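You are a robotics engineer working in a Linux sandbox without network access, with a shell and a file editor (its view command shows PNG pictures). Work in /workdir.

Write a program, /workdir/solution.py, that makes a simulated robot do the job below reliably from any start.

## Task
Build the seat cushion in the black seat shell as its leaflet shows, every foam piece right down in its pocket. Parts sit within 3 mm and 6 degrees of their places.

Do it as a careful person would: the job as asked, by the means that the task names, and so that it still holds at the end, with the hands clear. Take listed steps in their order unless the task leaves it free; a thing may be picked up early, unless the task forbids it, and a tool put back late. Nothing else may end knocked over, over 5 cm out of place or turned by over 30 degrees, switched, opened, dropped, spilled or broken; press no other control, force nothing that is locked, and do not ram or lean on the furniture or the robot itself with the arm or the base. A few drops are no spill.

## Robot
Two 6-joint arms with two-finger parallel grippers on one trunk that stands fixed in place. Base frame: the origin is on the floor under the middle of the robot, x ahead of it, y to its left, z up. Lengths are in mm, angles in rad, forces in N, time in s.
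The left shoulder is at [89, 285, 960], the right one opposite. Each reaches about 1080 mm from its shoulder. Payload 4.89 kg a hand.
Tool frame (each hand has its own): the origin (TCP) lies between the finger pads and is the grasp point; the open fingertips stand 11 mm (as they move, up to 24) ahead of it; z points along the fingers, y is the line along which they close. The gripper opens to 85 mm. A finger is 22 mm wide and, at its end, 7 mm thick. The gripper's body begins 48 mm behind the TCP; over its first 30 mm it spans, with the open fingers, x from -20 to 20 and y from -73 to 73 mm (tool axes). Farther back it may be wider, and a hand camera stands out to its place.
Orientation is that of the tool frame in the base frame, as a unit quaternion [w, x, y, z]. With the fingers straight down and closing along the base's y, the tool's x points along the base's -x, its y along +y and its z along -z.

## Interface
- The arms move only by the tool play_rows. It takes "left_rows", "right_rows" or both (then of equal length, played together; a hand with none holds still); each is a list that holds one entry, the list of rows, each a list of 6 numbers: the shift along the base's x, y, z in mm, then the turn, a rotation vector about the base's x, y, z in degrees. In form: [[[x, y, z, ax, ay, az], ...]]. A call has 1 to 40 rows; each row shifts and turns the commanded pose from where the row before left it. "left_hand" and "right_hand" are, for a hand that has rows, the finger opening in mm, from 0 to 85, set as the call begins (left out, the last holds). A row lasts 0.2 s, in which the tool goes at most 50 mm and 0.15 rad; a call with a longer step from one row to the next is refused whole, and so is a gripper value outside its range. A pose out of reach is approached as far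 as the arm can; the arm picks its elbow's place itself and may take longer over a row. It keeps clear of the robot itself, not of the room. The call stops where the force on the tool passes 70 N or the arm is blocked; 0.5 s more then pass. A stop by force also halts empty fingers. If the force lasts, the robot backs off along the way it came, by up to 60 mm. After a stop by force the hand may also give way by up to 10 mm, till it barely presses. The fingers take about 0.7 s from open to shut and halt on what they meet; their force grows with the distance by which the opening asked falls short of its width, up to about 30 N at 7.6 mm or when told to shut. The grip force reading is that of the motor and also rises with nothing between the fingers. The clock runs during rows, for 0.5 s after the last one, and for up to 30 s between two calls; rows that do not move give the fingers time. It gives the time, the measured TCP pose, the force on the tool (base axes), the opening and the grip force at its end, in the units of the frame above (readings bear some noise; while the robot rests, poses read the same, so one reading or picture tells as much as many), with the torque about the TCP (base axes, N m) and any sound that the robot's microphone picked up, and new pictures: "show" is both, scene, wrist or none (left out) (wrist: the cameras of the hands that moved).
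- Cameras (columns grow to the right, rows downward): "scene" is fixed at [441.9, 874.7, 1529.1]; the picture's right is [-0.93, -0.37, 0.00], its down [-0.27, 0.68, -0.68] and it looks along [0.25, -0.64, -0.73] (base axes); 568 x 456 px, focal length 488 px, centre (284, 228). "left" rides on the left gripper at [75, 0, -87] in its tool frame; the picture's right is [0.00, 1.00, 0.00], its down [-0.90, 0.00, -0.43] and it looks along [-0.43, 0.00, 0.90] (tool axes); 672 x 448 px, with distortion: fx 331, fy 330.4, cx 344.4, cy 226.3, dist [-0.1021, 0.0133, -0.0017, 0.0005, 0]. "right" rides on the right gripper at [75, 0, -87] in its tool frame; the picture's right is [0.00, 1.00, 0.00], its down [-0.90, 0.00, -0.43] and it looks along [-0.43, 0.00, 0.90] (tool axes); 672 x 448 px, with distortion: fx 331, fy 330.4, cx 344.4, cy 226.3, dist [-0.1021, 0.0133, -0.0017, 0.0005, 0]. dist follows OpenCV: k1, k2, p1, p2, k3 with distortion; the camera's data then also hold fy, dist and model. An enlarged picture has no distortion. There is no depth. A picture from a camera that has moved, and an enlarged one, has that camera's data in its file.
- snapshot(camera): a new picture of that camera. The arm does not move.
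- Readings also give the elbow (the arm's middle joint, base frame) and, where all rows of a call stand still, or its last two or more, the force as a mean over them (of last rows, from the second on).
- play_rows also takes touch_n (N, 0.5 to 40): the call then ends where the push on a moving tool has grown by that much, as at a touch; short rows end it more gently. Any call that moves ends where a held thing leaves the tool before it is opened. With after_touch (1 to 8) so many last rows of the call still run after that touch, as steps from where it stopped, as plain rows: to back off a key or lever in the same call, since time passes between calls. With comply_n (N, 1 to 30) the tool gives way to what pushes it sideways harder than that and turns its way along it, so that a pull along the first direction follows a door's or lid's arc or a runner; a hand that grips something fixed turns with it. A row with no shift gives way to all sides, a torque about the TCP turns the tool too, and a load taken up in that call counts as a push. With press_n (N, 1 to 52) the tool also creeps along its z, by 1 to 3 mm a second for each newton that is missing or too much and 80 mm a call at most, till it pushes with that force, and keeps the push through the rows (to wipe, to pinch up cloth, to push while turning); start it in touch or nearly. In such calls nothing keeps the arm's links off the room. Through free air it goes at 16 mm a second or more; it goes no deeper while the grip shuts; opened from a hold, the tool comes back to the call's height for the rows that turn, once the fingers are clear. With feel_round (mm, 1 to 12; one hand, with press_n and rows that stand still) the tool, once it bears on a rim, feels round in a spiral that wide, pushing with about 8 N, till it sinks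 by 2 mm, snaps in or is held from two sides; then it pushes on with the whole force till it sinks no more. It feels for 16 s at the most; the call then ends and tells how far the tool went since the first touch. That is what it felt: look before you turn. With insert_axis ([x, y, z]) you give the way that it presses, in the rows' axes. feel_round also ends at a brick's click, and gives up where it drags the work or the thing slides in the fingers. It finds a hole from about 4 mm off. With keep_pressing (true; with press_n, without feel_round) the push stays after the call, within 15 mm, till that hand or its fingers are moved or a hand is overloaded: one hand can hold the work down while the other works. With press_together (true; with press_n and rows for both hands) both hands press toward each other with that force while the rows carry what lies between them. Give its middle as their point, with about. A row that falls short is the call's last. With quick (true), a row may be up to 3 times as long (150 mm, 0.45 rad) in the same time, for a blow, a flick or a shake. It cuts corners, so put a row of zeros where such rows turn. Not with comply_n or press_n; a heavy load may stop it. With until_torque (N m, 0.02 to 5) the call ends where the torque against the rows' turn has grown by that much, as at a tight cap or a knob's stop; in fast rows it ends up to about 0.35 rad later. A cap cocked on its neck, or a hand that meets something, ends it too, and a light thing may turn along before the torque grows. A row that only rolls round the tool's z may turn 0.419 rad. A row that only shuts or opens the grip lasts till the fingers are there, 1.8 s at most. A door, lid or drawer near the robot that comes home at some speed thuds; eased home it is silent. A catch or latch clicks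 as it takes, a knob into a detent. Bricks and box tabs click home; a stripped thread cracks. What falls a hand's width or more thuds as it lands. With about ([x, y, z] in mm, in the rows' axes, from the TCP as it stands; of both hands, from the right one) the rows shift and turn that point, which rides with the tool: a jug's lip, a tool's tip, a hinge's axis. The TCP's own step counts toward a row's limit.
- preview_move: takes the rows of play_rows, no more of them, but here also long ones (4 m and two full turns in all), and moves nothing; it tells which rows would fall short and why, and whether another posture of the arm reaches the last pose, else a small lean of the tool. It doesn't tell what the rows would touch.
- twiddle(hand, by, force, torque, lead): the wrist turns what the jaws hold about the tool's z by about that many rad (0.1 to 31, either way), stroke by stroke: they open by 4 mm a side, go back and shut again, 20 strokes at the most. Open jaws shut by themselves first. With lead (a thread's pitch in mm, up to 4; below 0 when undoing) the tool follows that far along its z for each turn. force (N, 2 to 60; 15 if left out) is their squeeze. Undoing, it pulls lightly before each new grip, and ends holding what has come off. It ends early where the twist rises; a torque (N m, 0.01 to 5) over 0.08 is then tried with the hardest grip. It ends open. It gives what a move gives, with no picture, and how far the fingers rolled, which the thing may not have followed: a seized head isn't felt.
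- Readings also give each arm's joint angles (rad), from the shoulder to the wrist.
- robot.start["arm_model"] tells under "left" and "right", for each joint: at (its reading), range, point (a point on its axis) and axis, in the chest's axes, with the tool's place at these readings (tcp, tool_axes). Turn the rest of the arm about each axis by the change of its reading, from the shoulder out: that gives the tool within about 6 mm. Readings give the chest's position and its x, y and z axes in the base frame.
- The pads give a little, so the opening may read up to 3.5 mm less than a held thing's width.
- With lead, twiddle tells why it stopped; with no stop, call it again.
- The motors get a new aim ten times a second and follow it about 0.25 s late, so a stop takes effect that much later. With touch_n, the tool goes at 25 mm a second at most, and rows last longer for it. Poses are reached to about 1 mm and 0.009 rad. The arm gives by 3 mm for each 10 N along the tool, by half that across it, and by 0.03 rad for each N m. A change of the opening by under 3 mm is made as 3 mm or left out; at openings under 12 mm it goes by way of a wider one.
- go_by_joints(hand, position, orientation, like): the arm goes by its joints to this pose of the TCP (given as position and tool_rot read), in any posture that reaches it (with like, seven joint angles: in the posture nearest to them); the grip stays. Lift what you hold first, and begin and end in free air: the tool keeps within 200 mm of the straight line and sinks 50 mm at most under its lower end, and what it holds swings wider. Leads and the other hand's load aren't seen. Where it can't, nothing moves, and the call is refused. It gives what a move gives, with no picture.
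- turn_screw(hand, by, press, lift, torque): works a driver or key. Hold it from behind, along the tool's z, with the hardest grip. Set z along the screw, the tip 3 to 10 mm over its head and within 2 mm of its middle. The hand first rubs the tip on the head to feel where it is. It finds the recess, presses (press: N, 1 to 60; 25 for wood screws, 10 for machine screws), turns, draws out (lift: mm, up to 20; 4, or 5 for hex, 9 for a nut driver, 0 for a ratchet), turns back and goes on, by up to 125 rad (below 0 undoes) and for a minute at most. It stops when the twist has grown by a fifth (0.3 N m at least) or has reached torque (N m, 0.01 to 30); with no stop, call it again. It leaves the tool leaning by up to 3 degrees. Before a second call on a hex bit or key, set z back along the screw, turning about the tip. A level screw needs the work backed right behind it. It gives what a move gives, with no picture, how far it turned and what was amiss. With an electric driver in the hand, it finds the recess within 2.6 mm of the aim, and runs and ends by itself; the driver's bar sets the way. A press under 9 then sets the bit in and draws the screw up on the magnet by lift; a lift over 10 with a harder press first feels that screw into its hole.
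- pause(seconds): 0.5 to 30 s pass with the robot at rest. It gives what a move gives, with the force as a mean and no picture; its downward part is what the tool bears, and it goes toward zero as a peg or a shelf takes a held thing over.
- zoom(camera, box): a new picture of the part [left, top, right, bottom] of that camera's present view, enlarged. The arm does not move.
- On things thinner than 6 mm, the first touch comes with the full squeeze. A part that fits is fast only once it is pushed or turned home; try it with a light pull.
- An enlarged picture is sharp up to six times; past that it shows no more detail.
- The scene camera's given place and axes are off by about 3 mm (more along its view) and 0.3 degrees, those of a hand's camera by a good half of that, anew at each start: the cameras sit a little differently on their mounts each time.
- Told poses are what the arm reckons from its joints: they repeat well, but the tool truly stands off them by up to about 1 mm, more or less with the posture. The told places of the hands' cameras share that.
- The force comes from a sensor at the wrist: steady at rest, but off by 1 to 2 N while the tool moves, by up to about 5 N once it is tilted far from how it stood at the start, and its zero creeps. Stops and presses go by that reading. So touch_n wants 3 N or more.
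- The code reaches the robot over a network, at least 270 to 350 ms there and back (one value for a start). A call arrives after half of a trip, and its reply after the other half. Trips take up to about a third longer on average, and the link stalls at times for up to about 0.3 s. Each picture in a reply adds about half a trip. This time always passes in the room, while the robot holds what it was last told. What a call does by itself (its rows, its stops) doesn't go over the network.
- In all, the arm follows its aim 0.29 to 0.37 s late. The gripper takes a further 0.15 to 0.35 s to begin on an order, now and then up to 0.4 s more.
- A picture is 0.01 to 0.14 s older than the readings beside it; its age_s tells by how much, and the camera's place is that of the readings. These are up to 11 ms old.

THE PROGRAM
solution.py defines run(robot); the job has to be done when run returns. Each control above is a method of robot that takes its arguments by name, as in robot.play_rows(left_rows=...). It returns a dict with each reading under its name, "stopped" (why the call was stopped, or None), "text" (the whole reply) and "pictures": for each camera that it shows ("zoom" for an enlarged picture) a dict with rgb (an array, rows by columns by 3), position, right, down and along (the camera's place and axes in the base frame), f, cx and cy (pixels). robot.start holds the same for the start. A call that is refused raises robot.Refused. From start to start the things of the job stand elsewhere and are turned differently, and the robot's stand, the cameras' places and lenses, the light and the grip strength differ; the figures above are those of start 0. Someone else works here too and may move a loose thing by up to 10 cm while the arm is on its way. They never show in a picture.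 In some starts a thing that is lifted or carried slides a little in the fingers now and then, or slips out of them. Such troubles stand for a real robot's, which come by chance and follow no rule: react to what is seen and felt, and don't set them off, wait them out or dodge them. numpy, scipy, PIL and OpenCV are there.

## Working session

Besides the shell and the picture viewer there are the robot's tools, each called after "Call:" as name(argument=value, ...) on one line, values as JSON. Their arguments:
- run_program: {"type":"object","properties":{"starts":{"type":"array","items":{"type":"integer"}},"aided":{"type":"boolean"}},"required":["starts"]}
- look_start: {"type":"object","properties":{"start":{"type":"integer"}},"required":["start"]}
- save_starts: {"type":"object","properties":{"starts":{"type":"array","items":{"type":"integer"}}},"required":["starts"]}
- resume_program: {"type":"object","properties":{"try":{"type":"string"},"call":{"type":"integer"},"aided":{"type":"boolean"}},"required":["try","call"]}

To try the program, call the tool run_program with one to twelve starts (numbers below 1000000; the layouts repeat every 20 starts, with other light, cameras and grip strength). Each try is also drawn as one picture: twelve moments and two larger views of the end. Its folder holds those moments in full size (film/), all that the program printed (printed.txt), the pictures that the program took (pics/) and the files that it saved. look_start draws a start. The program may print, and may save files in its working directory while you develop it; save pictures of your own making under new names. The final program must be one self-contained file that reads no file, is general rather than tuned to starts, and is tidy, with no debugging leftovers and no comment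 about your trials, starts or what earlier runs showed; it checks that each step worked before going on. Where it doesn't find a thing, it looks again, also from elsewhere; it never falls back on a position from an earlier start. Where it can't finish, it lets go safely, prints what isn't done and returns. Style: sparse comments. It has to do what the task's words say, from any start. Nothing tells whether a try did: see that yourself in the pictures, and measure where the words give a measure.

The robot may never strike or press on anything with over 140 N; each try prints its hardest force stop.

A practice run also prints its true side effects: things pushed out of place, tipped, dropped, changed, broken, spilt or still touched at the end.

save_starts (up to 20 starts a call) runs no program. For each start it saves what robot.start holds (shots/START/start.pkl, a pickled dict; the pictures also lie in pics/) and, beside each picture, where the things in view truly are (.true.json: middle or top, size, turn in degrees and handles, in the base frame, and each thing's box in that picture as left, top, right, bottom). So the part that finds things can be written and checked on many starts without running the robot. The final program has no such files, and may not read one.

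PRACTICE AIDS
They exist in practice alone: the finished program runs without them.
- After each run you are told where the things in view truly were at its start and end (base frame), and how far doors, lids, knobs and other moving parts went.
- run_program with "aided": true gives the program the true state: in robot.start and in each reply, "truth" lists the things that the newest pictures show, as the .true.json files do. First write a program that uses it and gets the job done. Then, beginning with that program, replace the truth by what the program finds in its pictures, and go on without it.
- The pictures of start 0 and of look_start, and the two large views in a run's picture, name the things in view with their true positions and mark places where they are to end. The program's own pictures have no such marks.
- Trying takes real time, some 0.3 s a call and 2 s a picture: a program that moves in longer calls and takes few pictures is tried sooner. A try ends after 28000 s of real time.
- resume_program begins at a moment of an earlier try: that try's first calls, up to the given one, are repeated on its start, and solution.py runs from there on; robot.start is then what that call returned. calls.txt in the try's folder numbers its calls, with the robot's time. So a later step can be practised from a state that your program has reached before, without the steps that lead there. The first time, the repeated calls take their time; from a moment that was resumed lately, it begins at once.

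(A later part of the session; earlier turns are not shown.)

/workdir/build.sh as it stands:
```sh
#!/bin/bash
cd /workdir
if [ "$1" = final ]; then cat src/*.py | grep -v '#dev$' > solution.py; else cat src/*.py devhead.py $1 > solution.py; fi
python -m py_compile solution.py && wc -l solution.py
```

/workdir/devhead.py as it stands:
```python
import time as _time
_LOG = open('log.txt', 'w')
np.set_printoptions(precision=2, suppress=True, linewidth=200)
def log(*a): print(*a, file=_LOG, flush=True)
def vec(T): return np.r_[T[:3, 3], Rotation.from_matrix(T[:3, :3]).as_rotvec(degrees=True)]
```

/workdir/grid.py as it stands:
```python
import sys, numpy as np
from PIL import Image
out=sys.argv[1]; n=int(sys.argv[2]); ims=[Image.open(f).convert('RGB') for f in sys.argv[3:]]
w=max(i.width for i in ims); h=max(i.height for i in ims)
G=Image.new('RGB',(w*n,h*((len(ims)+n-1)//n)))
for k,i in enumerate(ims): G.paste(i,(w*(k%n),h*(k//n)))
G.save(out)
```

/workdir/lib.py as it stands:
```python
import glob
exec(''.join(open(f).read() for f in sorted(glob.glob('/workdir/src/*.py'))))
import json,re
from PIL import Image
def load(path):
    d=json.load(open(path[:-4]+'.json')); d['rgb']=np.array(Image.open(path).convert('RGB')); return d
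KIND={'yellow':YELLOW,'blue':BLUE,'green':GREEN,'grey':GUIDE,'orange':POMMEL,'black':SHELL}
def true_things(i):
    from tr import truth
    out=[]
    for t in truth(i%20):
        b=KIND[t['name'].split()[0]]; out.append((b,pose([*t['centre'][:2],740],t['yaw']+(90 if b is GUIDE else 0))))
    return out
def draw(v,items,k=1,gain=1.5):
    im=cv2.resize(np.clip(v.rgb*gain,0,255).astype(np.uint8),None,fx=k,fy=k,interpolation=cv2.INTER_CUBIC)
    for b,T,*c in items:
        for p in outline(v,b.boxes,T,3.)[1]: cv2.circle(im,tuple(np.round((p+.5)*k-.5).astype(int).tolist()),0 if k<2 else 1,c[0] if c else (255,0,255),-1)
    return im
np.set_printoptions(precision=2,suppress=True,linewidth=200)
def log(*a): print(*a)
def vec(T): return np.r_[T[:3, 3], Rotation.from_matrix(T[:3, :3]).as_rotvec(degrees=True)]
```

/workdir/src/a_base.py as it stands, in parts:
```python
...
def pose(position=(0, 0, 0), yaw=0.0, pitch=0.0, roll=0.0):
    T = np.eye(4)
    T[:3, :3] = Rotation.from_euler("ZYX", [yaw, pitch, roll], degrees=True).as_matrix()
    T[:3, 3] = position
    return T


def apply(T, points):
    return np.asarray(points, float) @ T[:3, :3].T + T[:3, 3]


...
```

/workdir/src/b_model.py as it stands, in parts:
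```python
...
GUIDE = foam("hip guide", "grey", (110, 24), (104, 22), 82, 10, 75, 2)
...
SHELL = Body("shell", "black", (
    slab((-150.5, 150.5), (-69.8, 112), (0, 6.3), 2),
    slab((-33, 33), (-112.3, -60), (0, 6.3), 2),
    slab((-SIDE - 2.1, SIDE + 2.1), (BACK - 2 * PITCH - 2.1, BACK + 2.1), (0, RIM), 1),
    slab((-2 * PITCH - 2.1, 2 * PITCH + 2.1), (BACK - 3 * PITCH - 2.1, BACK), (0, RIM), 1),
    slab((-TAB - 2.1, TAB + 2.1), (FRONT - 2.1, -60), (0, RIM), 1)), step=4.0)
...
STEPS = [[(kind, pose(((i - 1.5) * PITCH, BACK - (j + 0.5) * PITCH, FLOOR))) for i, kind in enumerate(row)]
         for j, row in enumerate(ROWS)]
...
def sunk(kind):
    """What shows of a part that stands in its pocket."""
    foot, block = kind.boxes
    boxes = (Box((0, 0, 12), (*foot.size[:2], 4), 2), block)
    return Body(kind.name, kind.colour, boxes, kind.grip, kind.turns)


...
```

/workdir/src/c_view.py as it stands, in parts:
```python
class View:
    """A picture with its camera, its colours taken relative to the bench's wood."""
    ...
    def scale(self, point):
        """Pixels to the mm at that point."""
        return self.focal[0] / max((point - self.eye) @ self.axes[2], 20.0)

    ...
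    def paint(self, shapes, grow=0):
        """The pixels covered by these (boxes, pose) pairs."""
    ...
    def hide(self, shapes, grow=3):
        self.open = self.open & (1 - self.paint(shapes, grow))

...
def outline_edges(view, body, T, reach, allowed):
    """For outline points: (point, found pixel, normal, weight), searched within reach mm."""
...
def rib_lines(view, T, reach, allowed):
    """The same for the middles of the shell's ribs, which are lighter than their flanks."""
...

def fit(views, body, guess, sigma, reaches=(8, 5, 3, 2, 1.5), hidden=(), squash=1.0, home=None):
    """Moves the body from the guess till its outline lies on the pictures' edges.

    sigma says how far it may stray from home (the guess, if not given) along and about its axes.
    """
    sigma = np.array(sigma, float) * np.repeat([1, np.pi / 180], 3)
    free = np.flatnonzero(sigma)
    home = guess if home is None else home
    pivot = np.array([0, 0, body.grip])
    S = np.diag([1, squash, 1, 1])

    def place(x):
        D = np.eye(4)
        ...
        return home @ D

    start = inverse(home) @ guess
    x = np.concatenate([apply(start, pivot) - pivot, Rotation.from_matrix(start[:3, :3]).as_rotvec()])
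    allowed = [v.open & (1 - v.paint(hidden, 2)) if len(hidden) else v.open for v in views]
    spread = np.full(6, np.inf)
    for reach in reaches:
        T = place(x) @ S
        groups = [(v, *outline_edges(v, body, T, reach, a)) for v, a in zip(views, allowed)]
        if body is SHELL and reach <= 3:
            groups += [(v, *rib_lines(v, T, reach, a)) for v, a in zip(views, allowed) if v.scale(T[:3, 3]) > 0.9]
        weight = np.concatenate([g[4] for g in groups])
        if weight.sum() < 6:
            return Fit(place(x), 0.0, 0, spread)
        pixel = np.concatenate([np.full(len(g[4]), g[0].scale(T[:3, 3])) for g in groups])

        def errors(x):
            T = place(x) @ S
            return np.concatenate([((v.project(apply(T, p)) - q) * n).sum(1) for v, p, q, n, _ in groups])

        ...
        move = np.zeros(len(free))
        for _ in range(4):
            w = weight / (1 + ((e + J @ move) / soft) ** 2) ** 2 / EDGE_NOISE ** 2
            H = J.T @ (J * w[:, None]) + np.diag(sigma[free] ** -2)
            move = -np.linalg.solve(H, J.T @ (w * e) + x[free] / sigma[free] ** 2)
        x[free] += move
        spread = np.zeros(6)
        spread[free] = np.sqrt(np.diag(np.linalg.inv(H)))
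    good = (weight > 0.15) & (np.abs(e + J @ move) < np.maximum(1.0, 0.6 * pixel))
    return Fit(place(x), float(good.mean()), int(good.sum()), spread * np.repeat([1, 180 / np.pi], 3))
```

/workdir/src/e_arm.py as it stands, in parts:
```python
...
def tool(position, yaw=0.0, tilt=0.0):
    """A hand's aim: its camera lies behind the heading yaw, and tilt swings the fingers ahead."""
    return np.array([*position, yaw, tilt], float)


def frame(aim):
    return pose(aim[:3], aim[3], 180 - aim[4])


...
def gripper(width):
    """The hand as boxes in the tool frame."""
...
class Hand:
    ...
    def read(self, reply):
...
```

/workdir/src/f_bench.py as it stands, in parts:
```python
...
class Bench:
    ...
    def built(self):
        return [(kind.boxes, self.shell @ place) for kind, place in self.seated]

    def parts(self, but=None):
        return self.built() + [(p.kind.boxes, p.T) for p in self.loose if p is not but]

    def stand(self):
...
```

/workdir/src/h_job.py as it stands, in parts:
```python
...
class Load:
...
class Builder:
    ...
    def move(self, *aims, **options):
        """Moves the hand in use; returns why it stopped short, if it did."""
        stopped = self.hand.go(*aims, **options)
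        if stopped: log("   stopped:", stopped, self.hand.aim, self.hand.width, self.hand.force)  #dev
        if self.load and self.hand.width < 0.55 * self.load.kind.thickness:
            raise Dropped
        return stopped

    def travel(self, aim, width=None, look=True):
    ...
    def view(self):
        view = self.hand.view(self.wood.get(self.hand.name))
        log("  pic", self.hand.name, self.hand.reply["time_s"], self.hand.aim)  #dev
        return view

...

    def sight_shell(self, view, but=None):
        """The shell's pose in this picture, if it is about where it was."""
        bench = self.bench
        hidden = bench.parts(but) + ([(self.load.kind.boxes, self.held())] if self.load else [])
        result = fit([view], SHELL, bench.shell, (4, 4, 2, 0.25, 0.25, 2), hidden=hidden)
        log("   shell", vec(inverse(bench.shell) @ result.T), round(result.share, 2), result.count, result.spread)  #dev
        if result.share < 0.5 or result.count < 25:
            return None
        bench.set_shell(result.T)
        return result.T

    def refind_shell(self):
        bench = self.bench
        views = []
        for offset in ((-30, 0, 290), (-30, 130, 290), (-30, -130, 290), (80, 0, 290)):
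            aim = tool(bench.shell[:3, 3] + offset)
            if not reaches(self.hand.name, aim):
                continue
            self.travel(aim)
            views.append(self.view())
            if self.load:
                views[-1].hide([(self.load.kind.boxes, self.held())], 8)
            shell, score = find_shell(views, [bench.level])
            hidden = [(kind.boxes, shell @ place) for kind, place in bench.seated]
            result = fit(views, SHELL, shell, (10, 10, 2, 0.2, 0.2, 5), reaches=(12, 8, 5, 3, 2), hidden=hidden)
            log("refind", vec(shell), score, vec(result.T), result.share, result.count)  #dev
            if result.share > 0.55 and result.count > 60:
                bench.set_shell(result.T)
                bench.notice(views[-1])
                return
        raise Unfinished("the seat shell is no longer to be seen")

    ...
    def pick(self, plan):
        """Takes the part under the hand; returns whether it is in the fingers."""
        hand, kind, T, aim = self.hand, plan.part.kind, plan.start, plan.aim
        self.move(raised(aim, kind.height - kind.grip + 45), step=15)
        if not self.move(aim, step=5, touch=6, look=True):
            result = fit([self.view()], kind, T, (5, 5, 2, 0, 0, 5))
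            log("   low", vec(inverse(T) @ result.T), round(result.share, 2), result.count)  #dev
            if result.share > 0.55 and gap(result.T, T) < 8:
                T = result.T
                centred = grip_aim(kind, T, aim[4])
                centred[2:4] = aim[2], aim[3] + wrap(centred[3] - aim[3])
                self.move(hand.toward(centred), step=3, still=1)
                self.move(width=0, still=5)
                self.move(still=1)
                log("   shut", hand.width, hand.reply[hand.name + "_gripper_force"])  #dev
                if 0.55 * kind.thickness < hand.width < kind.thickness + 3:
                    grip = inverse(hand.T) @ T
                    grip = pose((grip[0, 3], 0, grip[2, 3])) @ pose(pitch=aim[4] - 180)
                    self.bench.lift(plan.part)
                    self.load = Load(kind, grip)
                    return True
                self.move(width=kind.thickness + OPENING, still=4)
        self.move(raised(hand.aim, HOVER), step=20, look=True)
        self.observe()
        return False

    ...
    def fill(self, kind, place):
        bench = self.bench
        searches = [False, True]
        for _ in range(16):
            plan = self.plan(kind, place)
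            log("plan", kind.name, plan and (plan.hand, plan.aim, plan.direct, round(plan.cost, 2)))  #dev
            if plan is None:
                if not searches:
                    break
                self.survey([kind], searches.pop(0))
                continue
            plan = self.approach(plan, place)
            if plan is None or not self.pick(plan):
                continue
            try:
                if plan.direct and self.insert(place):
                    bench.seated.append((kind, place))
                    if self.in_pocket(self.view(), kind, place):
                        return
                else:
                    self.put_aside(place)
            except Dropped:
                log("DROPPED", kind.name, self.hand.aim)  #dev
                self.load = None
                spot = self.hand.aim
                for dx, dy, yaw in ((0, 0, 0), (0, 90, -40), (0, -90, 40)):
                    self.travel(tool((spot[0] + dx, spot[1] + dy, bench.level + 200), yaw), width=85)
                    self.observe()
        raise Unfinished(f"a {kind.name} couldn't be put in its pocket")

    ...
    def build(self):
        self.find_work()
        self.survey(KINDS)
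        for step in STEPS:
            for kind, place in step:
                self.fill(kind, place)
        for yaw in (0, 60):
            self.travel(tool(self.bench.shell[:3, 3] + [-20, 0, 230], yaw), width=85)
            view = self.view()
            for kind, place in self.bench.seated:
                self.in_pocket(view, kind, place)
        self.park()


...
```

```bash
cd /workdir; head -40 runs/008_start101/log.txt | cut -c1-420; echo ...; grep -n -A32 -m1 "plan hip" runs/008_start101/log.txt | cut -c1-200; grep -c DROPPED runs/008*/log.txt; grep stopped runs/008*/log.txt | cut -c1-250 | head -20
```

```text
shell [582. 160. 740.  -0.  -0. -90.] 1.4395411014556885 [866.   163.   740.     0.53  30.5   -1.95]
  pic left 7.3 [562. 160. 970.   0.   0.]
close [581.94 159.82 742.2    0.17  -0.01 -89.89] 0.9511627906976744 409
  pic left 11.6 [ 511.94  399.82 1002.2     0.      0.  ]
  pic left 15.0 [ 711.94  399.82 1002.2     0.      0.  ]
  pic left 18.9 [ 711.94  159.82 1002.2     0.      0.  ]
  pic left 22.7 [ 711.94  -80.18 1002.2     0.      0.  ]
  pic left 26.3 [ 511.94  -80.18 1002.2     0.      0.  ]
loose [('yellow', [465.0, 423.0], 350), ('blue', [469.0, 536.0], 376), ('blue', [568.0, 546.0], 400), ('blue', [565.0, 451.0], 374), ('green', [558.0, 376.0], 369), ('blue', [738.0, 528.0], 384), ('green', [647.0, 426.0], 348), ('yellow', [772.0, 207.0], 376), ('orange', [870.0, -198.0], 434), ('yellow', [770.0, -38.0], 482), ('green', [663.0, -44.0], 415), ('green', [668.0, -146.0], 422), ('green', [781.0, 74.0], 40
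plan blue cell ('left', array([564.97, 451.36, 785.29,   3.88,   0.  ]), True, np.float64(2.42))
  pic left 31.2 [564.97 451.36 875.29   3.88   0.  ]
  pic left 37.6 [564.89 451.02 785.05   3.82   0.  ]
   low [-0.09 -0.3  -0.23  0.    0.    0.18] 0.94 142
   shut 25.2 38.7
  pic left 46.0 [659.7  246.22 892.28   0.11   0.  ]
   load [ 0.31 -0.78  0.65  0.04 -1.18 -0.33] 1.0 88 w 24.8
   shell [-0.38  1.08 -0.67  0.12  0.07 -0.  ] 0.94 264 [0.11 0.1  0.23 0.14 0.09 0.06]
  pic left 51.8 [661.38 247.41 809.63   0.44  -1.18]
   load [-0.22 -0.47  0.94 -0.02 -1.41  0.1 ] 0.99 89 w 24.8
   shell [ 0.24 -0.25 -1.17  0.29  0.09  0.04] 0.92 164 [0.1  0.1  0.21 0.14 0.1  0.07]
   over [-0.33  0.04 14.97 -0.03 -0.05]
   stopped: stopped in row 10 (left hand): the force on the tool changed by as much as was asked; the commanded pose now lies on the row's line, as far along as the tool got [662.6  247.6  792.4    0.34  -2.52] 24.8 [0.8 0.5 0.9]
   depth [ 0.27 -0.06  1.37 -0.03  0.06] [0.8 0.5 0.9]
  pic left 62.2 [662.6  247.6  882.4    0.34  -2.52]
   shell [-0.15  0.28 -0.74  0.2   0.1   0.  ] 0.87 244 [0.12 0.1  0.24 0.15 0.09 0.06]
   seat blue [-0.15  0.34 -0.29  0.82  0.1   0.12] 0.99 81 (np.float64(1.0), 1.0, 0.0)
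plan yellow cell ('left', array([772.11, 207.3 , 785.2 ,  -5.73,   0.  ]), True, np.float64(1.04))
  pic left 64.6 [772.11 207.3  875.2   -5.73   0.  ]
  pic left 70.8 [772.23 206.66 784.9   -5.99   0.  ]
   low [ 0.06 -0.26 -0.09  0.    0.    0.35] 0.96 142
   shut 25.7 37.2
  pic left 79.3 [661.47 189.06 891.89   0.14   0.  ]
   load [-0.46 -1.16  0.37  0.02 -0.34 -0.14] 0.98 89 w 25.7
   shell [ 0.51 -0.37 -0.25  0.17  0.12 -0.04] 0.98 253 [0.11 0.1  0.15 0.13 0.09 0.06]
  pic left 85.1 [661.84 189.68 809.52   0.24  -0.34]
   load [-0.14 -0.01  0.66 -0.01 -1.23  0.02] 1.0 91 w 25.7
   shell [ 0.13 -0.12 -0.91  0.16  0.16  0.06] 0.98 197 [0.1  0.08 0.13 0.11 0.06 0.05]
   over [-0.36 -0.53 15.68  0.29  0.08]
   stopped: stopped in row 10 (left hand): the force on the tool changed by as much as was asked; the commanded pose now lies on the row's line, as far along as the tool got [662.6  188.9  791.8    0.69  -1.37] 25.7 [ 0.6 -0.1  1.6]
   depth [-0.16 -0.73  0.58  0.41  0.19] [ 0.6 -0.1  1.6]
...
214:plan hip guide ('left', array([ 545.11, -115.18,  816.15,    3.48,    0.  ]), True, np.float64(1.25))
215-  pic left 438.0 [ 545.11 -115.18  906.15    3.48    0.  ]
216-  pic left 443.7 [ 546.1  -115.78  814.53    3.72    0.  ]
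217-   low [-0.46  0.   -0.17  0.    0.   -0.1 ] 0.84 148
218-   shut 21.9 38.8
219-  pic left 452.9 [630.91 289.81 922.44   0.12   0.  ]
220-   load [-0.49 -0.47  0.51  0.22  0.43  0.02] 0.82 96 w 21.9
221-   shell [-1.26  0.89 -0.38 -0.05  0.09 -0.04] 0.73 84 [0.25 0.13 0.53 0.21 0.22 0.07]
222-  pic left 458.8 [631.82 291.78 839.93   0.06   0.43]
223-   load [-0.34 -0.14  0.68  0.11 -0.04 -0.15] 0.94 113 w 21.9
224-   shell [ 1.04 -0.42 -0.11 -0.   -0.   -0.31] 0.42 20 [0.24 1.68 1.86 0.25 0.25 0.31]
225-  pic left 461.7 [622.32 460.86 921.32   0.13   0.39]
226-   load [ 0.37 -0.04 -0.4   0.1  -0.    0.04] 0.93 110 w 21.9
227-   stopped: stopped in row 28 (left hand): the force on the tool changed by as much as was asked; the commanded pose now lies on the row's line, as far along as the tool got [622.3  461.6  814.7  
228-   set down -1.9419540096721448
229-  pic left 475.3 [622.3  461.6  904.7   -0.     0.23]
230-plan hip guide ('left', array([622.39, 460.79, 815.11,  -0.11,   0.  ]), True, np.float64(0.44))
231-  pic left 477.7 [622.39 460.79 905.11  -0.11   0.  ]
232-  pic left 483.6 [622.16 460.99 815.17  -0.04   0.  ]
233-   low [ 0.27 -0.34 -0.72  0.    0.    0.02] 0.75 131
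234-   shut 21.9 38.7
235-  pic left 491.6 [631.59 291.03 923.24   0.08   0.  ]
236-   load [-0.76 -0.3   0.41  0.16  0.29  0.83] 0.81 105 w 21.9
237-   shell [ 0.17 -0.06 -0.41 -0.03  0.1   0.01] 0.68 100 [0.2  0.12 0.43 0.19 0.2  0.06]
238-  pic left 497.5 [631.89 291.38 840.83  -0.75   0.29]
239-   load [-0.13 -0.59  0.6   0.04 -0.24 -0.86] 0.94 116 w 21.9
240-   shell [ 0.8  -0.27 -0.07 -0.   -0.01 -0.15] 0.42 23 [0.23 1.59 1.86 0.25 0.24 0.26]
241-  pic left 500.6 [582.49 470.98 922.27   0.02   0.06]
242-   load [ 0.6   0.17 -0.34 -0.05  0.12 -0.01] 0.94 113 w 21.9
243-   stopped: stopped in row 28 (left hand): the force on the tool changed by as much as was asked; the commanded pose now lies on the row's line, as far along as the tool got [581.7  471.   815.6  
244-   set down -1.9650280461175953
245-  pic left 514.2 [581.7  471.   905.6    0.11  -0.11]
246-plan hip guide ('left', array([582.95, 470.02, 813.52,   0.44,   0.  ]), True, np.float64(0.45))
runs/008_start101/log.txt:0
runs/008_start102/log.txt:2
runs/008_start107/log.txt:0
runs/008_start101/log.txt:   stopped: stopped in row 10 (left hand): the force on the tool changed by as much as was asked; the commanded pose now lies on the row's line, as far along as the tool got [662.6  247.6  792.4    0.34  -2.52] 24.8 [0.8 0.5
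runs/008_start101/log.txt:   stopped: stopped in row 10 (left hand): the force on the tool changed by as much as was asked; the commanded pose now lies on the row's line, as far along as the tool got [662.6  188.9  791.8    0.69  -1.37] 25.7 [ 0.6 -0
runs/008_start101/log.txt:   stopped: stopped in row 10 (left hand): the force on the tool changed by as much as was asked; the commanded pose now lies on the row's line, as far along as the tool got [662.3  131.5  792.7    0.35  -1.61] 25.7 [0.8 0.3
runs/008_start101/log.txt:   stopped: stopped in row 10 (left hand): the force on the tool changed by as much as was asked; the commanded pose now lies on the row's line, as far along as the tool got [661.2   74.   791.5    0.69  -0.69] 25.2 [ 0.3 -0
runs/008_start101/log.txt:   stopped: stopped in row 10 (left hand): the force on the tool changed by as much as was asked; the commanded pose now lies on the row's line, as far along as the tool got [603.9  247.3  792.5    0.12  -1.03] 24.5 [ 0.2 -0
runs/008_start101/log.txt:   stopped: stopped in row 10 (left hand): the force on the tool changed by as much as was asked; the commanded pose now lies on the row's line, as far along as the tool got [605.3  189.1  796.3   -0.11  -4.59] 25.7 [-0.1 -0
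runs/008_start101/log.txt:   stopped: stopped in row 10 (left hand): the force on the tool changed by as much as was asked; the commanded pose now lies on the row's line, as far along as the tool got [607.4  131.6  797.3    0.    -5.39] 25.2 [ 0.8 -0
runs/008_start101/log.txt:   stopped: stopped in row 10 (left hand): the force on the tool changed by as much as was asked; the commanded pose now lies on the row's line, as far along as the tool got [603.7   73.2  793.1    0.12  -1.83] 24.5 [1.2 0.1
runs/008_start101/log.txt:   stopped: stopped in row 9 (left hand): the force on the tool changed by as much as was asked; the commanded pose now lies on the row's line, as far along as the tool got [547.1  247.1  796.5    0.34  -2.75] 24.5 [1.2 0.3 
runs/008_start101/log.txt:   stopped: stopped in row 10 (left hand): the force on the tool changed by as much as was asked; the commanded pose now lies on the row's line, as far along as the tool got [544.8  188.8  792.8    0.11   0.46] 24.8 [ 1.  -0
runs/008_start101/log.txt:   stopped: stopped in row 10 (left hand): the force on the tool changed by as much as was asked; the commanded pose now lies on the row's line, as far along as the tool got [547.3  131.6  793.8    0.23  -2.06] 24.5 [ 1.1 -0
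runs/008_start101/log.txt:   stopped: stopped in row 10 (left hand): the force on the tool changed by as much as was asked; the commanded pose now lies on the row's line, as far along as the tool got [543.4   74.4  794.3   -0.     2.75] 24.5 [0.4 0.3
runs/008_start101/log.txt:   stopped: stopped in row 28 (left hand): the force on the tool changed by as much as was asked; the commanded pose now lies on the row's line, as far along as the tool got [622.3  461.6  814.7   -0.     0.23] 21.9 [1.  0. 
runs/008_start101/log.txt:   stopped: stopped in row 28 (left hand): the force on the tool changed by as much as was asked; the commanded pose now lies on the row's line, as far along as the tool got [581.7  471.   815.6    0.11  -0.11] 21.9 [1.1 0.3
runs/008_start101/log.txt:   stopped: stopped in row 28 (left hand): the force on the tool changed by as much as was asked; the commanded pose now lies on the row's line, as far along as the tool got [571.1  470.2  815.2   -0.35   0.57] 21.9 [0.2 0.3
runs/008_start101/log.txt:   stopped: stopped in row 28 (left hand): the force on the tool changed by as much as was asked; the commanded pose now lies on the row's line, as far along as the tool got [540.4  481.7  814.9    0.23   0.34] 21.9 [1.  0.6
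runs/008_start101/log.txt:   stopped: stopped in row 28 (left hand): the force on the tool changed by as much as was asked; the commanded pose now lies on the row's line, as far along as the tool got [541.9  470.8  815.3   -0.34   0.34] 21.9 [0.8 0.3
runs/008_start101/log.txt:   stopped: stopped in row 28 (left hand): the force on the tool changed by as much as was asked; the commanded pose now lies on the row's line, as far along as the tool got [540.7  470.5  815.6   -0.34   0.12] 21.9 [ 1.3 -0
runs/008_start101/log.txt:   stopped: stopped in row 28 (left hand): the force on the tool changed by as much as was asked; the commanded pose now lies on the row's line, as far along as the tool got [563.1  471.2  815.9    0.23   0.34] 21.9 [0.7 0.3
runs/008_start101/log.txt:   stopped: stopped in row 28 (left hand): the force on the tool changed by as much as was asked; the commanded pose now lies on the row's line, as far along as the tool got [581.7  470.9  815.    -0.23  -0.23] 21.9 [0.3 0.5
```

```bash
cd /workdir; cat > picat.py <<'EOF'
"""picat.py run t1 t2 ... -> names of the pictures taken at these robot times"""
import sys,glob,re
def at(run,t):
    calls={int(l.split()[0]):float(l.split()[1]) for l in open(run+'/calls.txt')}
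    best=min(glob.glob(run+'/pics/*.png'),key=lambda f:abs(calls.get(int(f.split('/')[-1][:3]),-99)-t))
    return best
if __name__=='__main__': print(' '.join(at(sys.argv[1],float(t)) for t in sys.argv[2:]))
EOF
grep -n -B12 -A8 DROPPED runs/008_start102/log.txt | sed 's/the commanded pose now.*got//' | cut -c1-220; python grid.py view/g.png 2 $(python picat.py runs/008_start101 452.9 458.8)
```

```text
316-plan hip guide ('left', array([619.38, 458.52, 814.41,   0.18,   0.  ]), True, np.float64(0.44))
317-  pic left 675.1 [619.38 458.52 904.41   0.18   0.  ]
318-  pic left 680.8 [619.29 458.5  814.66   0.16   0.  ]
319-   low [ 0.58  0.06 -0.76  0.    0.    0.05] 0.68 119
320-   shut 21.8 43.0
321-  pic left 688.8 [628.7  290.36 922.27   0.     0.  ]
322-   load [-1.49 -1.02  0.7  -0.4  -0.23  0.05] 0.87 105 w 21.8
323-   shell [-0.18 -0.    0.26  0.08  0.01 -0.01] 0.65 94 [0.21 0.12 0.43 0.19 0.2  0.06]
324-  pic left 694.5 [630.51 291.02 839.56  -0.06  -0.23]
325-   load [ 0.35  0.45  0.76  0.22 -0.06 -0.08] 0.98 114 w 21.8
326-   shell [ 0.38  0.34  0.06  0.   -0.   -0.11] 0.32 18 [0.26 1.75 1.86 0.25 0.25 0.34]
327-   stopped: stopped in row 6 (left hand): the held thing left the tool; the commanded pose is now the measured one [621.9 437.3 921.    0.    0. ] 0.0 [ 0.3 -0.9 -0.2]
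328:DROPPED hip guide [621.9 437.3 921.    0.    0. ]
329-  pic left 698.5 [621.9  437.3  941.97   0.     0.  ]
330-  pic left 702.0 [621.9  527.3  941.97 -40.     0.  ]
331-  pic left 706.2 [621.9  347.3  941.97  40.     0.  ]
332-plan hip guide ('left', array([627.3 , 346.79, 814.31,  -0.63,   0.  ]), True, np.float64(0.65))
333-  pic left 709.8 [627.3  346.79 904.31  -0.63   0.  ]
334-  pic left 715.8 [627.86 344.87 813.84   0.29   0.  ]
335-   low [-1.29  0.21  0.31  0.    0.   -0.06] 0.78 139
336-   shut 21.8 42.6
--
342-   shell [ 0.15 -0.19 -0.04 -0.    0.   -0.12] 0.32 20 [0.27 1.75 1.86 0.25 0.25 0.3 ]
343-  pic left 731.9 [629.16 449.21 920.29   0.1   -0.38]
344-   load [ 0.53 -0.14 -0.1  -0.06 -0.05  0.03] 0.95 110 w 21.8
345-   stopped: stopped in row 28 (left hand): the force on the tool changed by as much as was asked;  [629.6  449.5  813.6   -0.11  -0.23] 21.8 [-0.3 -0.5  1.3]
346-   set down -1.7493406127701974
347-  pic left 745.4 [629.6  449.5  903.6   -0.11  -0.23]
348-plan hip guide ('left', array([629.29, 449.36, 814.5 ,  -0.14,   0.  ]), True, np.float64(0.44))
349-  pic left 747.9 [629.29 449.36 904.5   -0.14   0.  ]
350-  pic left 753.7 [628.99 449.49 814.51  -0.07   0.  ]
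351-   low [ 0.08 -0.43 -0.45  0.    0.   -0.03] 0.79 137
352-   shut 21.8 43.0
353-   stopped: stopped in row 9 (left hand): the held thing left the tool; the commanded pose is now the measured one [627.5  289.9  922.1    0.46  -0.11] 0.0 [ 0.  -0.7  0.1]
354:DROPPED hip guide [627.5  289.9  922.1    0.46  -0.11]
355-  pic left 763.1 [627.5  289.9  941.97   0.     0.  ]
356-  pic left 766.5 [627.5  379.9  941.97 -40.     0.  ]
357-  pic left 771.0 [627.5  199.9  941.97  40.     0.  ]
358-plan hip guide ('left', array([840.73, 608.74, 817.07,   0.29,   0.  ]), True, np.float64(2.2))
359-  pic left 775.7 [840.73 608.74 907.07   0.29   0.  ]
360-plan hip guide ('right', array([ 837.1 , -112.34,  816.1 ,  -76.71,    0.  ]), False, np.float64(4.26))
361-  pic right 784.1 [ 837.1  -112.34  906.1   -76.71    0.  ]
362-  pic right 790.3 [ 839.25 -114.72  814.46  -77.05    0.  ]
```

View /workdir/view/g.png

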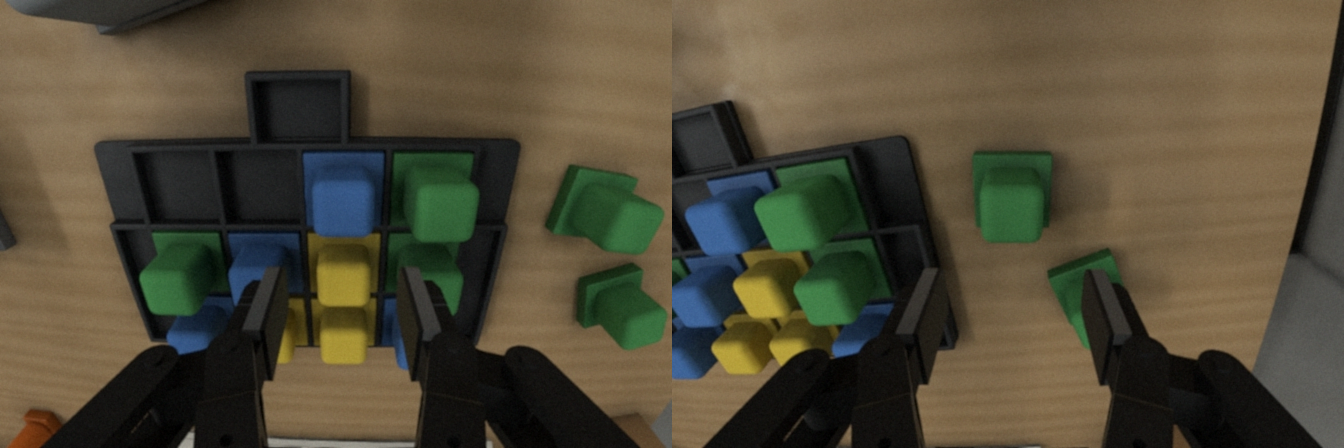

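```bash
cd /workdir; ls runs/008_start101/pics/*.png | wc -l; ls runs/008_start101/pics/*.png | tail -3; grep -c "pic " runs/008_start101/log.txt; tail -2 runs/008_start101/calls.txt; ls runs/008_start101; cat runs/008_start101/pics/$(ls runs/008_start101/pics | grep json | tail -1) | tr -d '\n ' | cut -c1-500; du -sh runs; df -h /workdir | tail -1
```

```text
165
runs/008_start101/pics/464_left.png
runs/008_start101/pics/465_left.png
runs/008_start101/pics/470_left.png
162
414 1055.7 s play_rows
415 1057.5 s play_rows
calls.txt
film
film.png
log.txt
pics
printed.txt
solution.py
{"position":[506.7,469.5,993.4],"right":[-0.0044,1.0,-0.0026],"down":[0.8989,0.0051,0.4381],"along":[0.4381,-0.0004,-0.8989],"f":331.0,"cx":344.4,"cy":226.3,"fy":330.4,"dist":[-0.1021,0.0133,-0.0017,0.0005,0],"model":"radial","age_s":0.033}
295M	runs
/dev/vda        252G  1.7G   80G   3% /
```

```bash
cd /workdir; cat > picat.py <<'EOF'
"""picat.py run t1 t2 ... -> names of the pictures taken at these robot times"""
import sys,glob,re
def table(run):
    times=[float(l.split()[2]) for l in open(run+'/log.txt') if l.startswith('  pic')]
    files=sorted(glob.glob(run+'/pics/*.png'),key=lambda f:int(f.split('/')[-1].split('_')[0]))
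    return list(zip(times,files[-len(times):]))
def at(run,t): return min(table(run),key=lambda p:abs(p[0]-t))[1]
if __name__=='__main__': print(' '.join(at(sys.argv[1],float(t)) for t in sys.argv[2:]))
EOF
python grid.py view/g.png 2 $(python picat.py runs/008_start101 452.9 458.8) $(python picat.py runs/008_start102 698.5 706.2 763.1 775.7)
```

```text
(no output)
```

View /workdir/view/g.png

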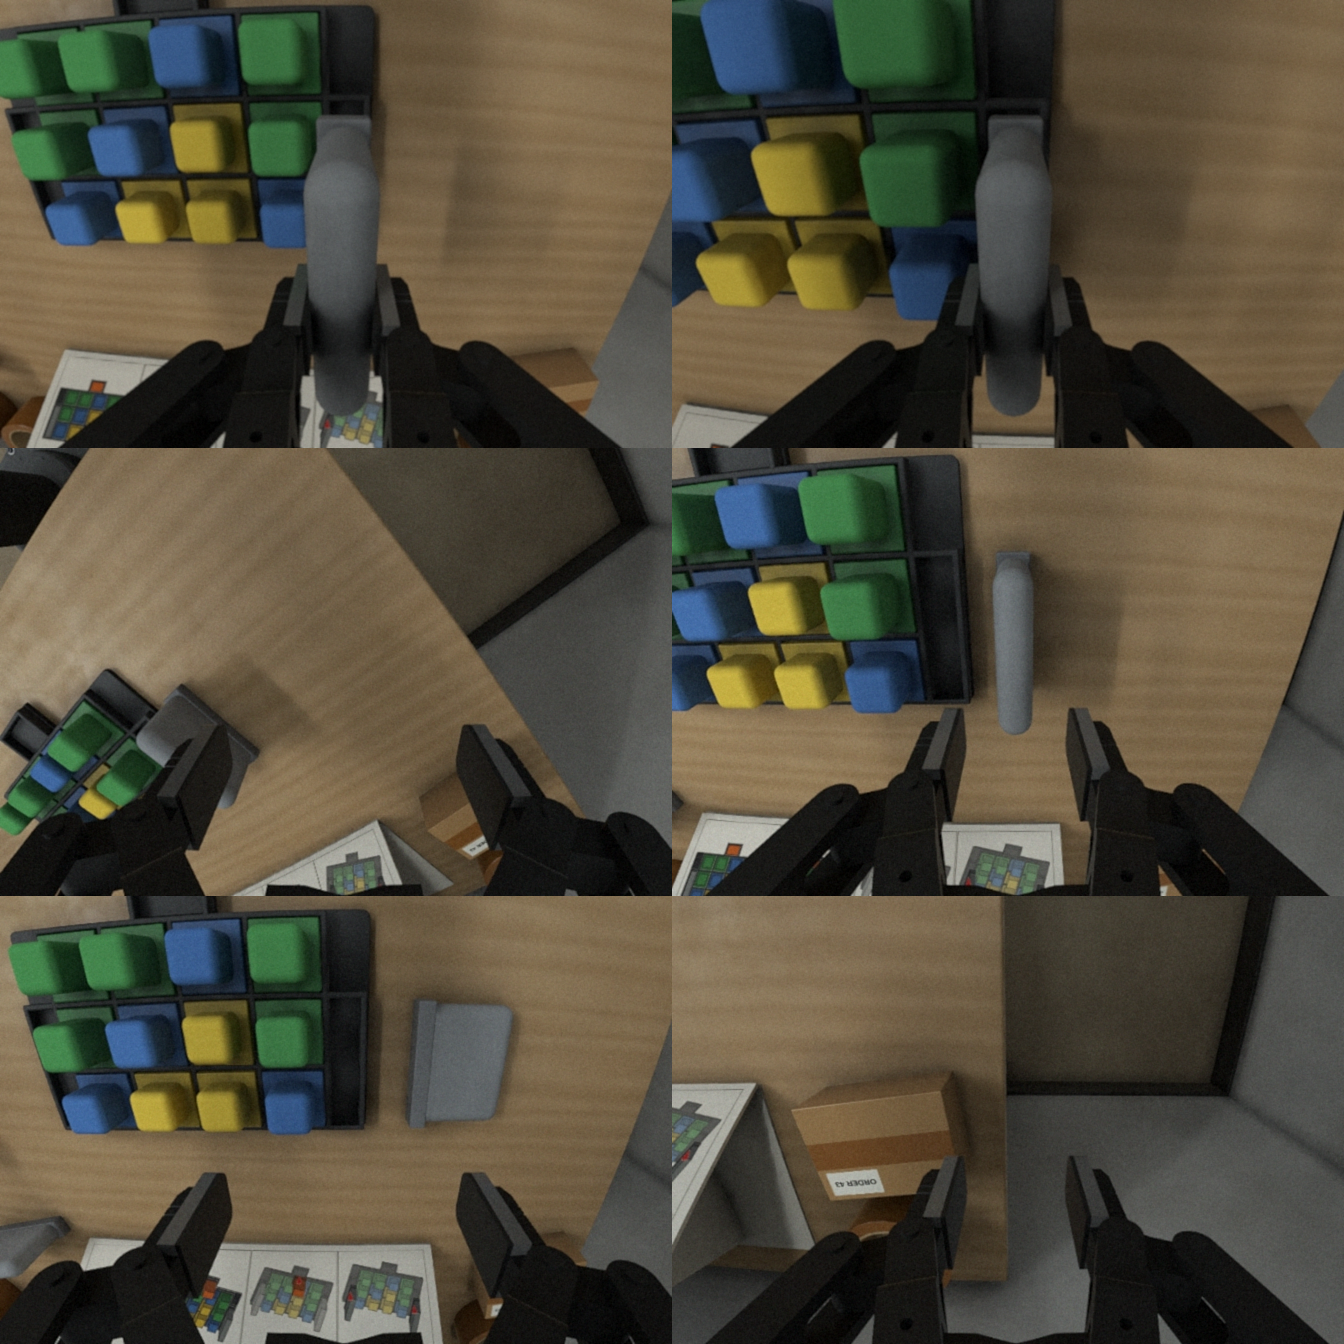

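```bash
cd /workdir; for r in runs/008_start10{1,2,7}; do echo $r; grep " load " $r/log.txt | python -c "
import sys,re,numpy as np
A=np.array([[float(x) for x in re.findall(r'-?\d+\.?\d*',l)] for l in sys.stdin]); big=A[(np.abs(A[:,:3]).max(1)>2)|(np.abs(A[:,3:6]).max(1)>3)|(A[:,6]<0.75)]; print(len(A)); print(big)"; grep " depth" $r/log.txt | awk '{print $0}' | python -c "
import sys,re,numpy as np
A=np.array([[float(x) for x in re.findall(r'-?\d+\.?\d*',l)] for l in sys.stdin]); print(A[:,2])";  grep " seat" $r/log.txt | sed 's/np.float64//' | cut -c1-80 | awk 'NR%3==0'; done
cat > t1.py <<'EOF'
from lib import *
from picat import at
S=pose((581.94,160.5,742.2),-90)
ims=[]
for t in (452.9,458.8):
    v=View(load(at('runs/008_start101',t)))
    cam=np.eye(4); 
    items=[(SHELL,S,(255,0,255))]+[(sunk(k),S@p,(0,255,255)) for k,p in sum(STEPS[:3],[])]
    ims.append(draw(v,items,1))
Image.fromarray(np.hstack(ims)).save('view/g.png')
EOF
python t1.py
```

```text
runs/008_start101
72
[[ 1.48e+00 -1.17e+00 -3.11e+00  1.10e-01 -5.24e+00  4.00e-02  9.40e-01
   8.40e+01  2.57e+01]
 [ 6.20e-01 -9.80e-01 -2.78e+00 -1.00e-02 -5.99e+00 -8.00e-02  8.70e-01
   7.70e+01  2.52e+01]
 [ 5.50e-01 -1.06e+00 -2.84e+00  1.20e-01 -3.33e+00 -9.00e-02  1.00e+00
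   9.00e+01  2.45e+01]]
[ 1.37  0.58  0.65 -0.06  0.37  2.3   2.42  1.67  1.66 -0.29  1.24  1.83]
   seat yellow [-0.04  0.76 -0.46  1.84 -0.06  0.49] 1.0 82 ((1.0), 1.0, 0.0)
   seat yellow [ 0.34 -0.33  0.22 -0.21 -0.29 -0.12] 1.0 61 ((1.0), 1.0, 0.0)
   seat green [-0.16  0.33 -0.53  0.15  0.23  0.34] 1.0 61 ((1.0), 1.0, 0.0)
   seat green [ 0.06  0.67 -0.19  0.35 -0.14  0.05] 0.93 57 ((1.0), 1.0, 0.0)
runs/008_start102
64
[[-4.10e-01  3.00e-01 -1.68e+00  8.00e-02 -3.25e+00 -8.00e-02  1.00e+00
   9.00e+01  2.54e+01]
 [-1.40e-01 -4.70e-01 -2.60e+00 -1.00e-01 -2.06e+00 -4.00e-02  9.50e-01
   8.60e+01  2.50e+01]
 [ 3.90e-01  7.40e-01 -2.02e+00  2.10e-01  5.00e-02  9.00e-02  9.80e-01
   1.26e+02  2.18e+01]
 [ 1.90e-01  3.00e-02 -5.98e+00  4.00e-02 -1.20e-01 -4.00e-02  8.70e-01
   1.21e+02  2.18e+01]
 [-2.10e-01 -4.10e-01 -6.51e+00  1.60e-01 -8.00e-02  1.80e-01  8.00e-01
   1.09e+02  2.18e+01]]
[-0.92 -0.64  3.88  2.94  0.78  0.54 -1.01  0.66  2.08  0.51 -0.75  0.66
  0.94]
   seat yellow [-0.38  0.28 -0.61  0.92  0.04 -0.02] 1.0 80 ((1.0), 1.0, 0.0)
   seat yellow [ 0.19 -0.55  0.05 -0.17  0.17 -0.08] 1.0 62 ((1.0), 1.0, 0.0)
   seat green [-0.11  0.6  -0.35  0.32 -0.05  0.19] 1.0 61 ((1.0), 1.0, 0.0)
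   seat green [ 0.05  0.74 -0.55  0.32 -0.24  0.16] 1.0 62 ((1.0), 1.0, 0.0)
runs/008_start107
74
[[ 3.60e-01  4.80e-01  1.63e+00 -1.60e-01 -4.49e+00  6.00e-02  7.20e-01
   6.40e+01  2.45e+01]
 [-2.01e+00  1.79e+00  4.40e-01 -1.70e-01  1.00e-02  2.00e-02  9.20e-01
   1.11e+02  2.19e+01]
 [-2.05e+00  1.79e+00  1.40e-01 -1.20e-01  2.50e-01 -6.00e-02  9.00e-01
   1.13e+02  2.19e+01]]
[ 0.37  1.04  1.26  0.42 -0.66  1.38  0.14  0.38  0.51 -0.85  0.97  3.14
  2.89]
   seat yellow [-0.59  1.17  0.51  0.54  0.17 -0.14] 1.0 62 ((1.0), 1.0, 0.0)
   seat yellow [ 0.18  0.14 -0.35 -0.17 -0.23  0.06] 1.0 62 ((1.0), 0.9972391128
   seat green [-0.42  0.22 -0.82 -0.08  0.86  0.32] 0.98 82 ((1.0), 1.0, 0.0)
   seat green [ 0.45 -0.52 -0.59 -0.35 -0.18  0.23] 1.0 63 ((1.0), 1.0, 0.0)
```

View /workdir/view/g.png

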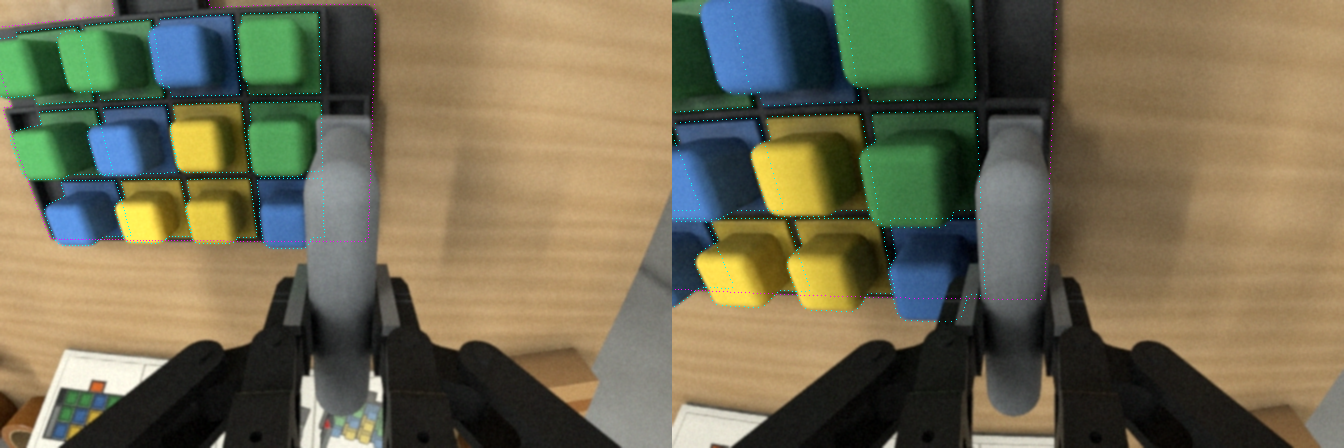

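```bash
cd /workdir; python - <<'EOF'
s=open('src/c_view.py').read()
s=s.replace('''def fit(views, body, guess, sigma, reaches=(8, 5, 3, 2, 1.5), hidden=(), squash=1.0, home=None):
    """Moves the body from the guess till its outline lies on the pictures' edges.

    sigma says how far it may stray from home (the guess, if not given) along and about its axes.
    """''','''def rider_edges(view, riders, T, reach, allowed):
    """Edges of the parts that stand in the shell, in the shell's frame, and the pixels that they leave open."""
    groups = []
    for kind, place in sorted(riders, key=lambda r: np.hypot(*(apply(T, r[1][:3, 3]) - view.eye)[:2])):
        if reach <= 3:
            points, found, normals, weight = outline_edges(view, sunk(kind), T @ place, reach, allowed)
            groups.append((view, apply(place, points), found, normals, 0.25 * weight))
        allowed = allowed & (1 - view.paint([(sunk(kind).boxes, T @ place)], 1))
    return groups, allowed


def fit(views, body, guess, sigma, reaches=(8, 5, 3, 2, 1.5), hidden=(), squash=1.0, home=None, riders=()):
    """Moves the body from the guess till its outline lies on the pictures' edges.

    sigma says how far it may stray from home (the guess, if not given) along and about its axes.
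    """''')
s=s.replace('''        groups = [(v, *outline_edges(v, body, T, reach, a)) for v, a in zip(views, allowed)]
        if body is SHELL and reach <= 3:
            groups += [(v, *rib_lines(v, T, reach, a)) for v, a in zip(views, allowed) if v.scale(T[:3, 3]) > 0.9]
''','''        groups = []
        for view, free_pixels in zip(views, allowed):
            more, free_pixels = rider_edges(view, riders, T, reach, free_pixels)
            groups += more + [(view, *outline_edges(view, body, T, reach, free_pixels))]
            if body is SHELL and reach <= 3 and view.scale(T[:3, 3]) > 0.9:
                groups.append((view, *rib_lines(view, T, reach, free_pixels)))
''')
s=s.replace("good = (weight > 0.15) &","good = (weight > 0.1) &")
open('src/c_view.py','w').write(s)
s=open('src/f_bench.py').read()
s=s.replace('''    def parts(self, but=None):
        return self.built() + [(p.kind.boxes, p.T) for p in self.loose if p is not but]
''','''    def lying_about(self, but=None):
        return [(p.kind.boxes, p.T) for p in self.loose if p is not but]

    def parts(self, but=None):
        return self.built() + self.lying_about(but)
''')
open('src/f_bench.py','w').write(s)
s=open('src/h_job.py').read()
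s=s.replace('''    def sight_shell(self, view, but=None):''','''    def sight_shell(self, view):''')
s=s.replace("hidden = bench.parts(but) + (","hidden = bench.lying_about() + (")
s=s.replace("(4, 4, 2, 0.25, 0.25, 2), hidden=hidden)","(4, 4, 2, 0.25, 0.25, 2), hidden=hidden, riders=bench.seated)")
s=s.replace('''            hidden = [(kind.boxes, shell @ place) for kind, place in bench.seated]
''','')
s=s.replace("reaches=(12, 8, 5, 3, 2), hidden=hidden)","reaches=(12, 8, 5, 3, 2), riders=bench.seated)")
s=s.replace('''        log("  pic", self.hand.name, self.hand.reply["time_s"], self.hand.aim)  #dev
''','''        record(self, view)  #dev
''')
s=s.replace('''                    self.load = Load(kind, grip)
''','''                    self.load = Load(kind, grip)
                    self.move(look=True); self.view()  #dev
''')
s=s.replace('''            for kind, place in step:
                self.fill(kind, place)
''','''            for kind, place in step:
                try: self.fill(kind, place)  #dev
                except Unfinished as e: log("SKIP", e)  #dev
''')
s=s.replace("for _ in range(16):","for _ in range(8):")
s=s.replace("""                    self.travel(tool((spot[0] + dx, spot[1] + dy, bench.level + 200), yaw), width=85)
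""","""                    self.travel(tool((spot[0] + dx, spot[1] + dy, bench.level + 220), yaw), width=85)
""").replace("((0, 0, 0), (0, 90, -40), (0, -90, 40))","((0, 0, 0), (-30, 100, 0), (-30, -100, 0))")
open('src/h_job.py','w').write(s)
EOF
cat >> devhead.py <<'EOF'
import pickle as _pickle, sys as _sys
_REC = []
def record(self, view):
    h = self.hand
    truth = h.reply.get('truth')
    who = _sys._getframe(2).f_code.co_name
    _REC.append(dict(t=h.reply['time_s'], hand=h.name, T=h.T.copy(), width=h.width, who=who, eye=view.eye, truth=truth,
                     load=self.load and (self.load.kind.colour, self.load.grip.copy()),
                     shell=self.bench and self.bench.shell.copy(), seated=self.bench and [(k.colour, p) for k, p in self.bench.seated],
                     loose=self.bench and [(p.kind.colour, p.T.copy()) for p in self.bench.loose]))
    _pickle.dump(_REC, open('rec.pkl', 'wb'))
    log('  pic', h.name, h.reply['time_s'], who, h.aim)
_log = log
def log(*a):
    _log(*[x.split(';')[0].replace('the force on the tool changed by as much as was asked', 'touch') if isinstance(x, str) else (round(float(x), 2) if isinstance(x, (float, np.floating)) else x) for x in a])
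EOF
./build.sh
cat > t1.py <<'EOF'
from lib import *
from picat import at
import time
S=pose((581.5,160.5,742.2),-90)
for t in (452.9,458.8,491.6,497.5):
    v=View(load(at('runs/008_start101',t))); T=frame(tool(v.eye+[75,0,-87])); v.hide([(gripper(22),T)]); G=pose(T[:3,3]-[0,0,75])
    t0=time.time(); F=fit([v],SHELL,S,(4,4,2,.25,.25,2),hidden=[(GUIDE.boxes,G)],riders=sum(STEPS[:3],[])); print(vec(F.T),F.share,F.count,F.spread,time.time()-t0)
EOF
python t1.py
```

```text
1283 solution.py
[582.56 160.44 741.71   0.05   0.13 -89.89] 0.7534791252485089 758 [0.15 0.07 0.22 0.13 0.09 0.04] 0.16276836395263672
[582.38 159.9  741.55  -0.18  -0.05 -89.79] 0.6458616010854816 476 [0.11 0.13 0.2  0.13 0.11 0.08] 0.14321112632751465
[582.49 160.39 741.81   0.06   0.15 -89.9 ] 0.7652347652347652 766 [0.14 0.07 0.21 0.13 0.09 0.04] 0.14579057693481445
[582.41 159.92 741.54  -0.15  -0.02 -89.79] 0.6172185430463576 466 [0.1  0.11 0.19 0.13 0.11 0.07] 0.142045259475708
```

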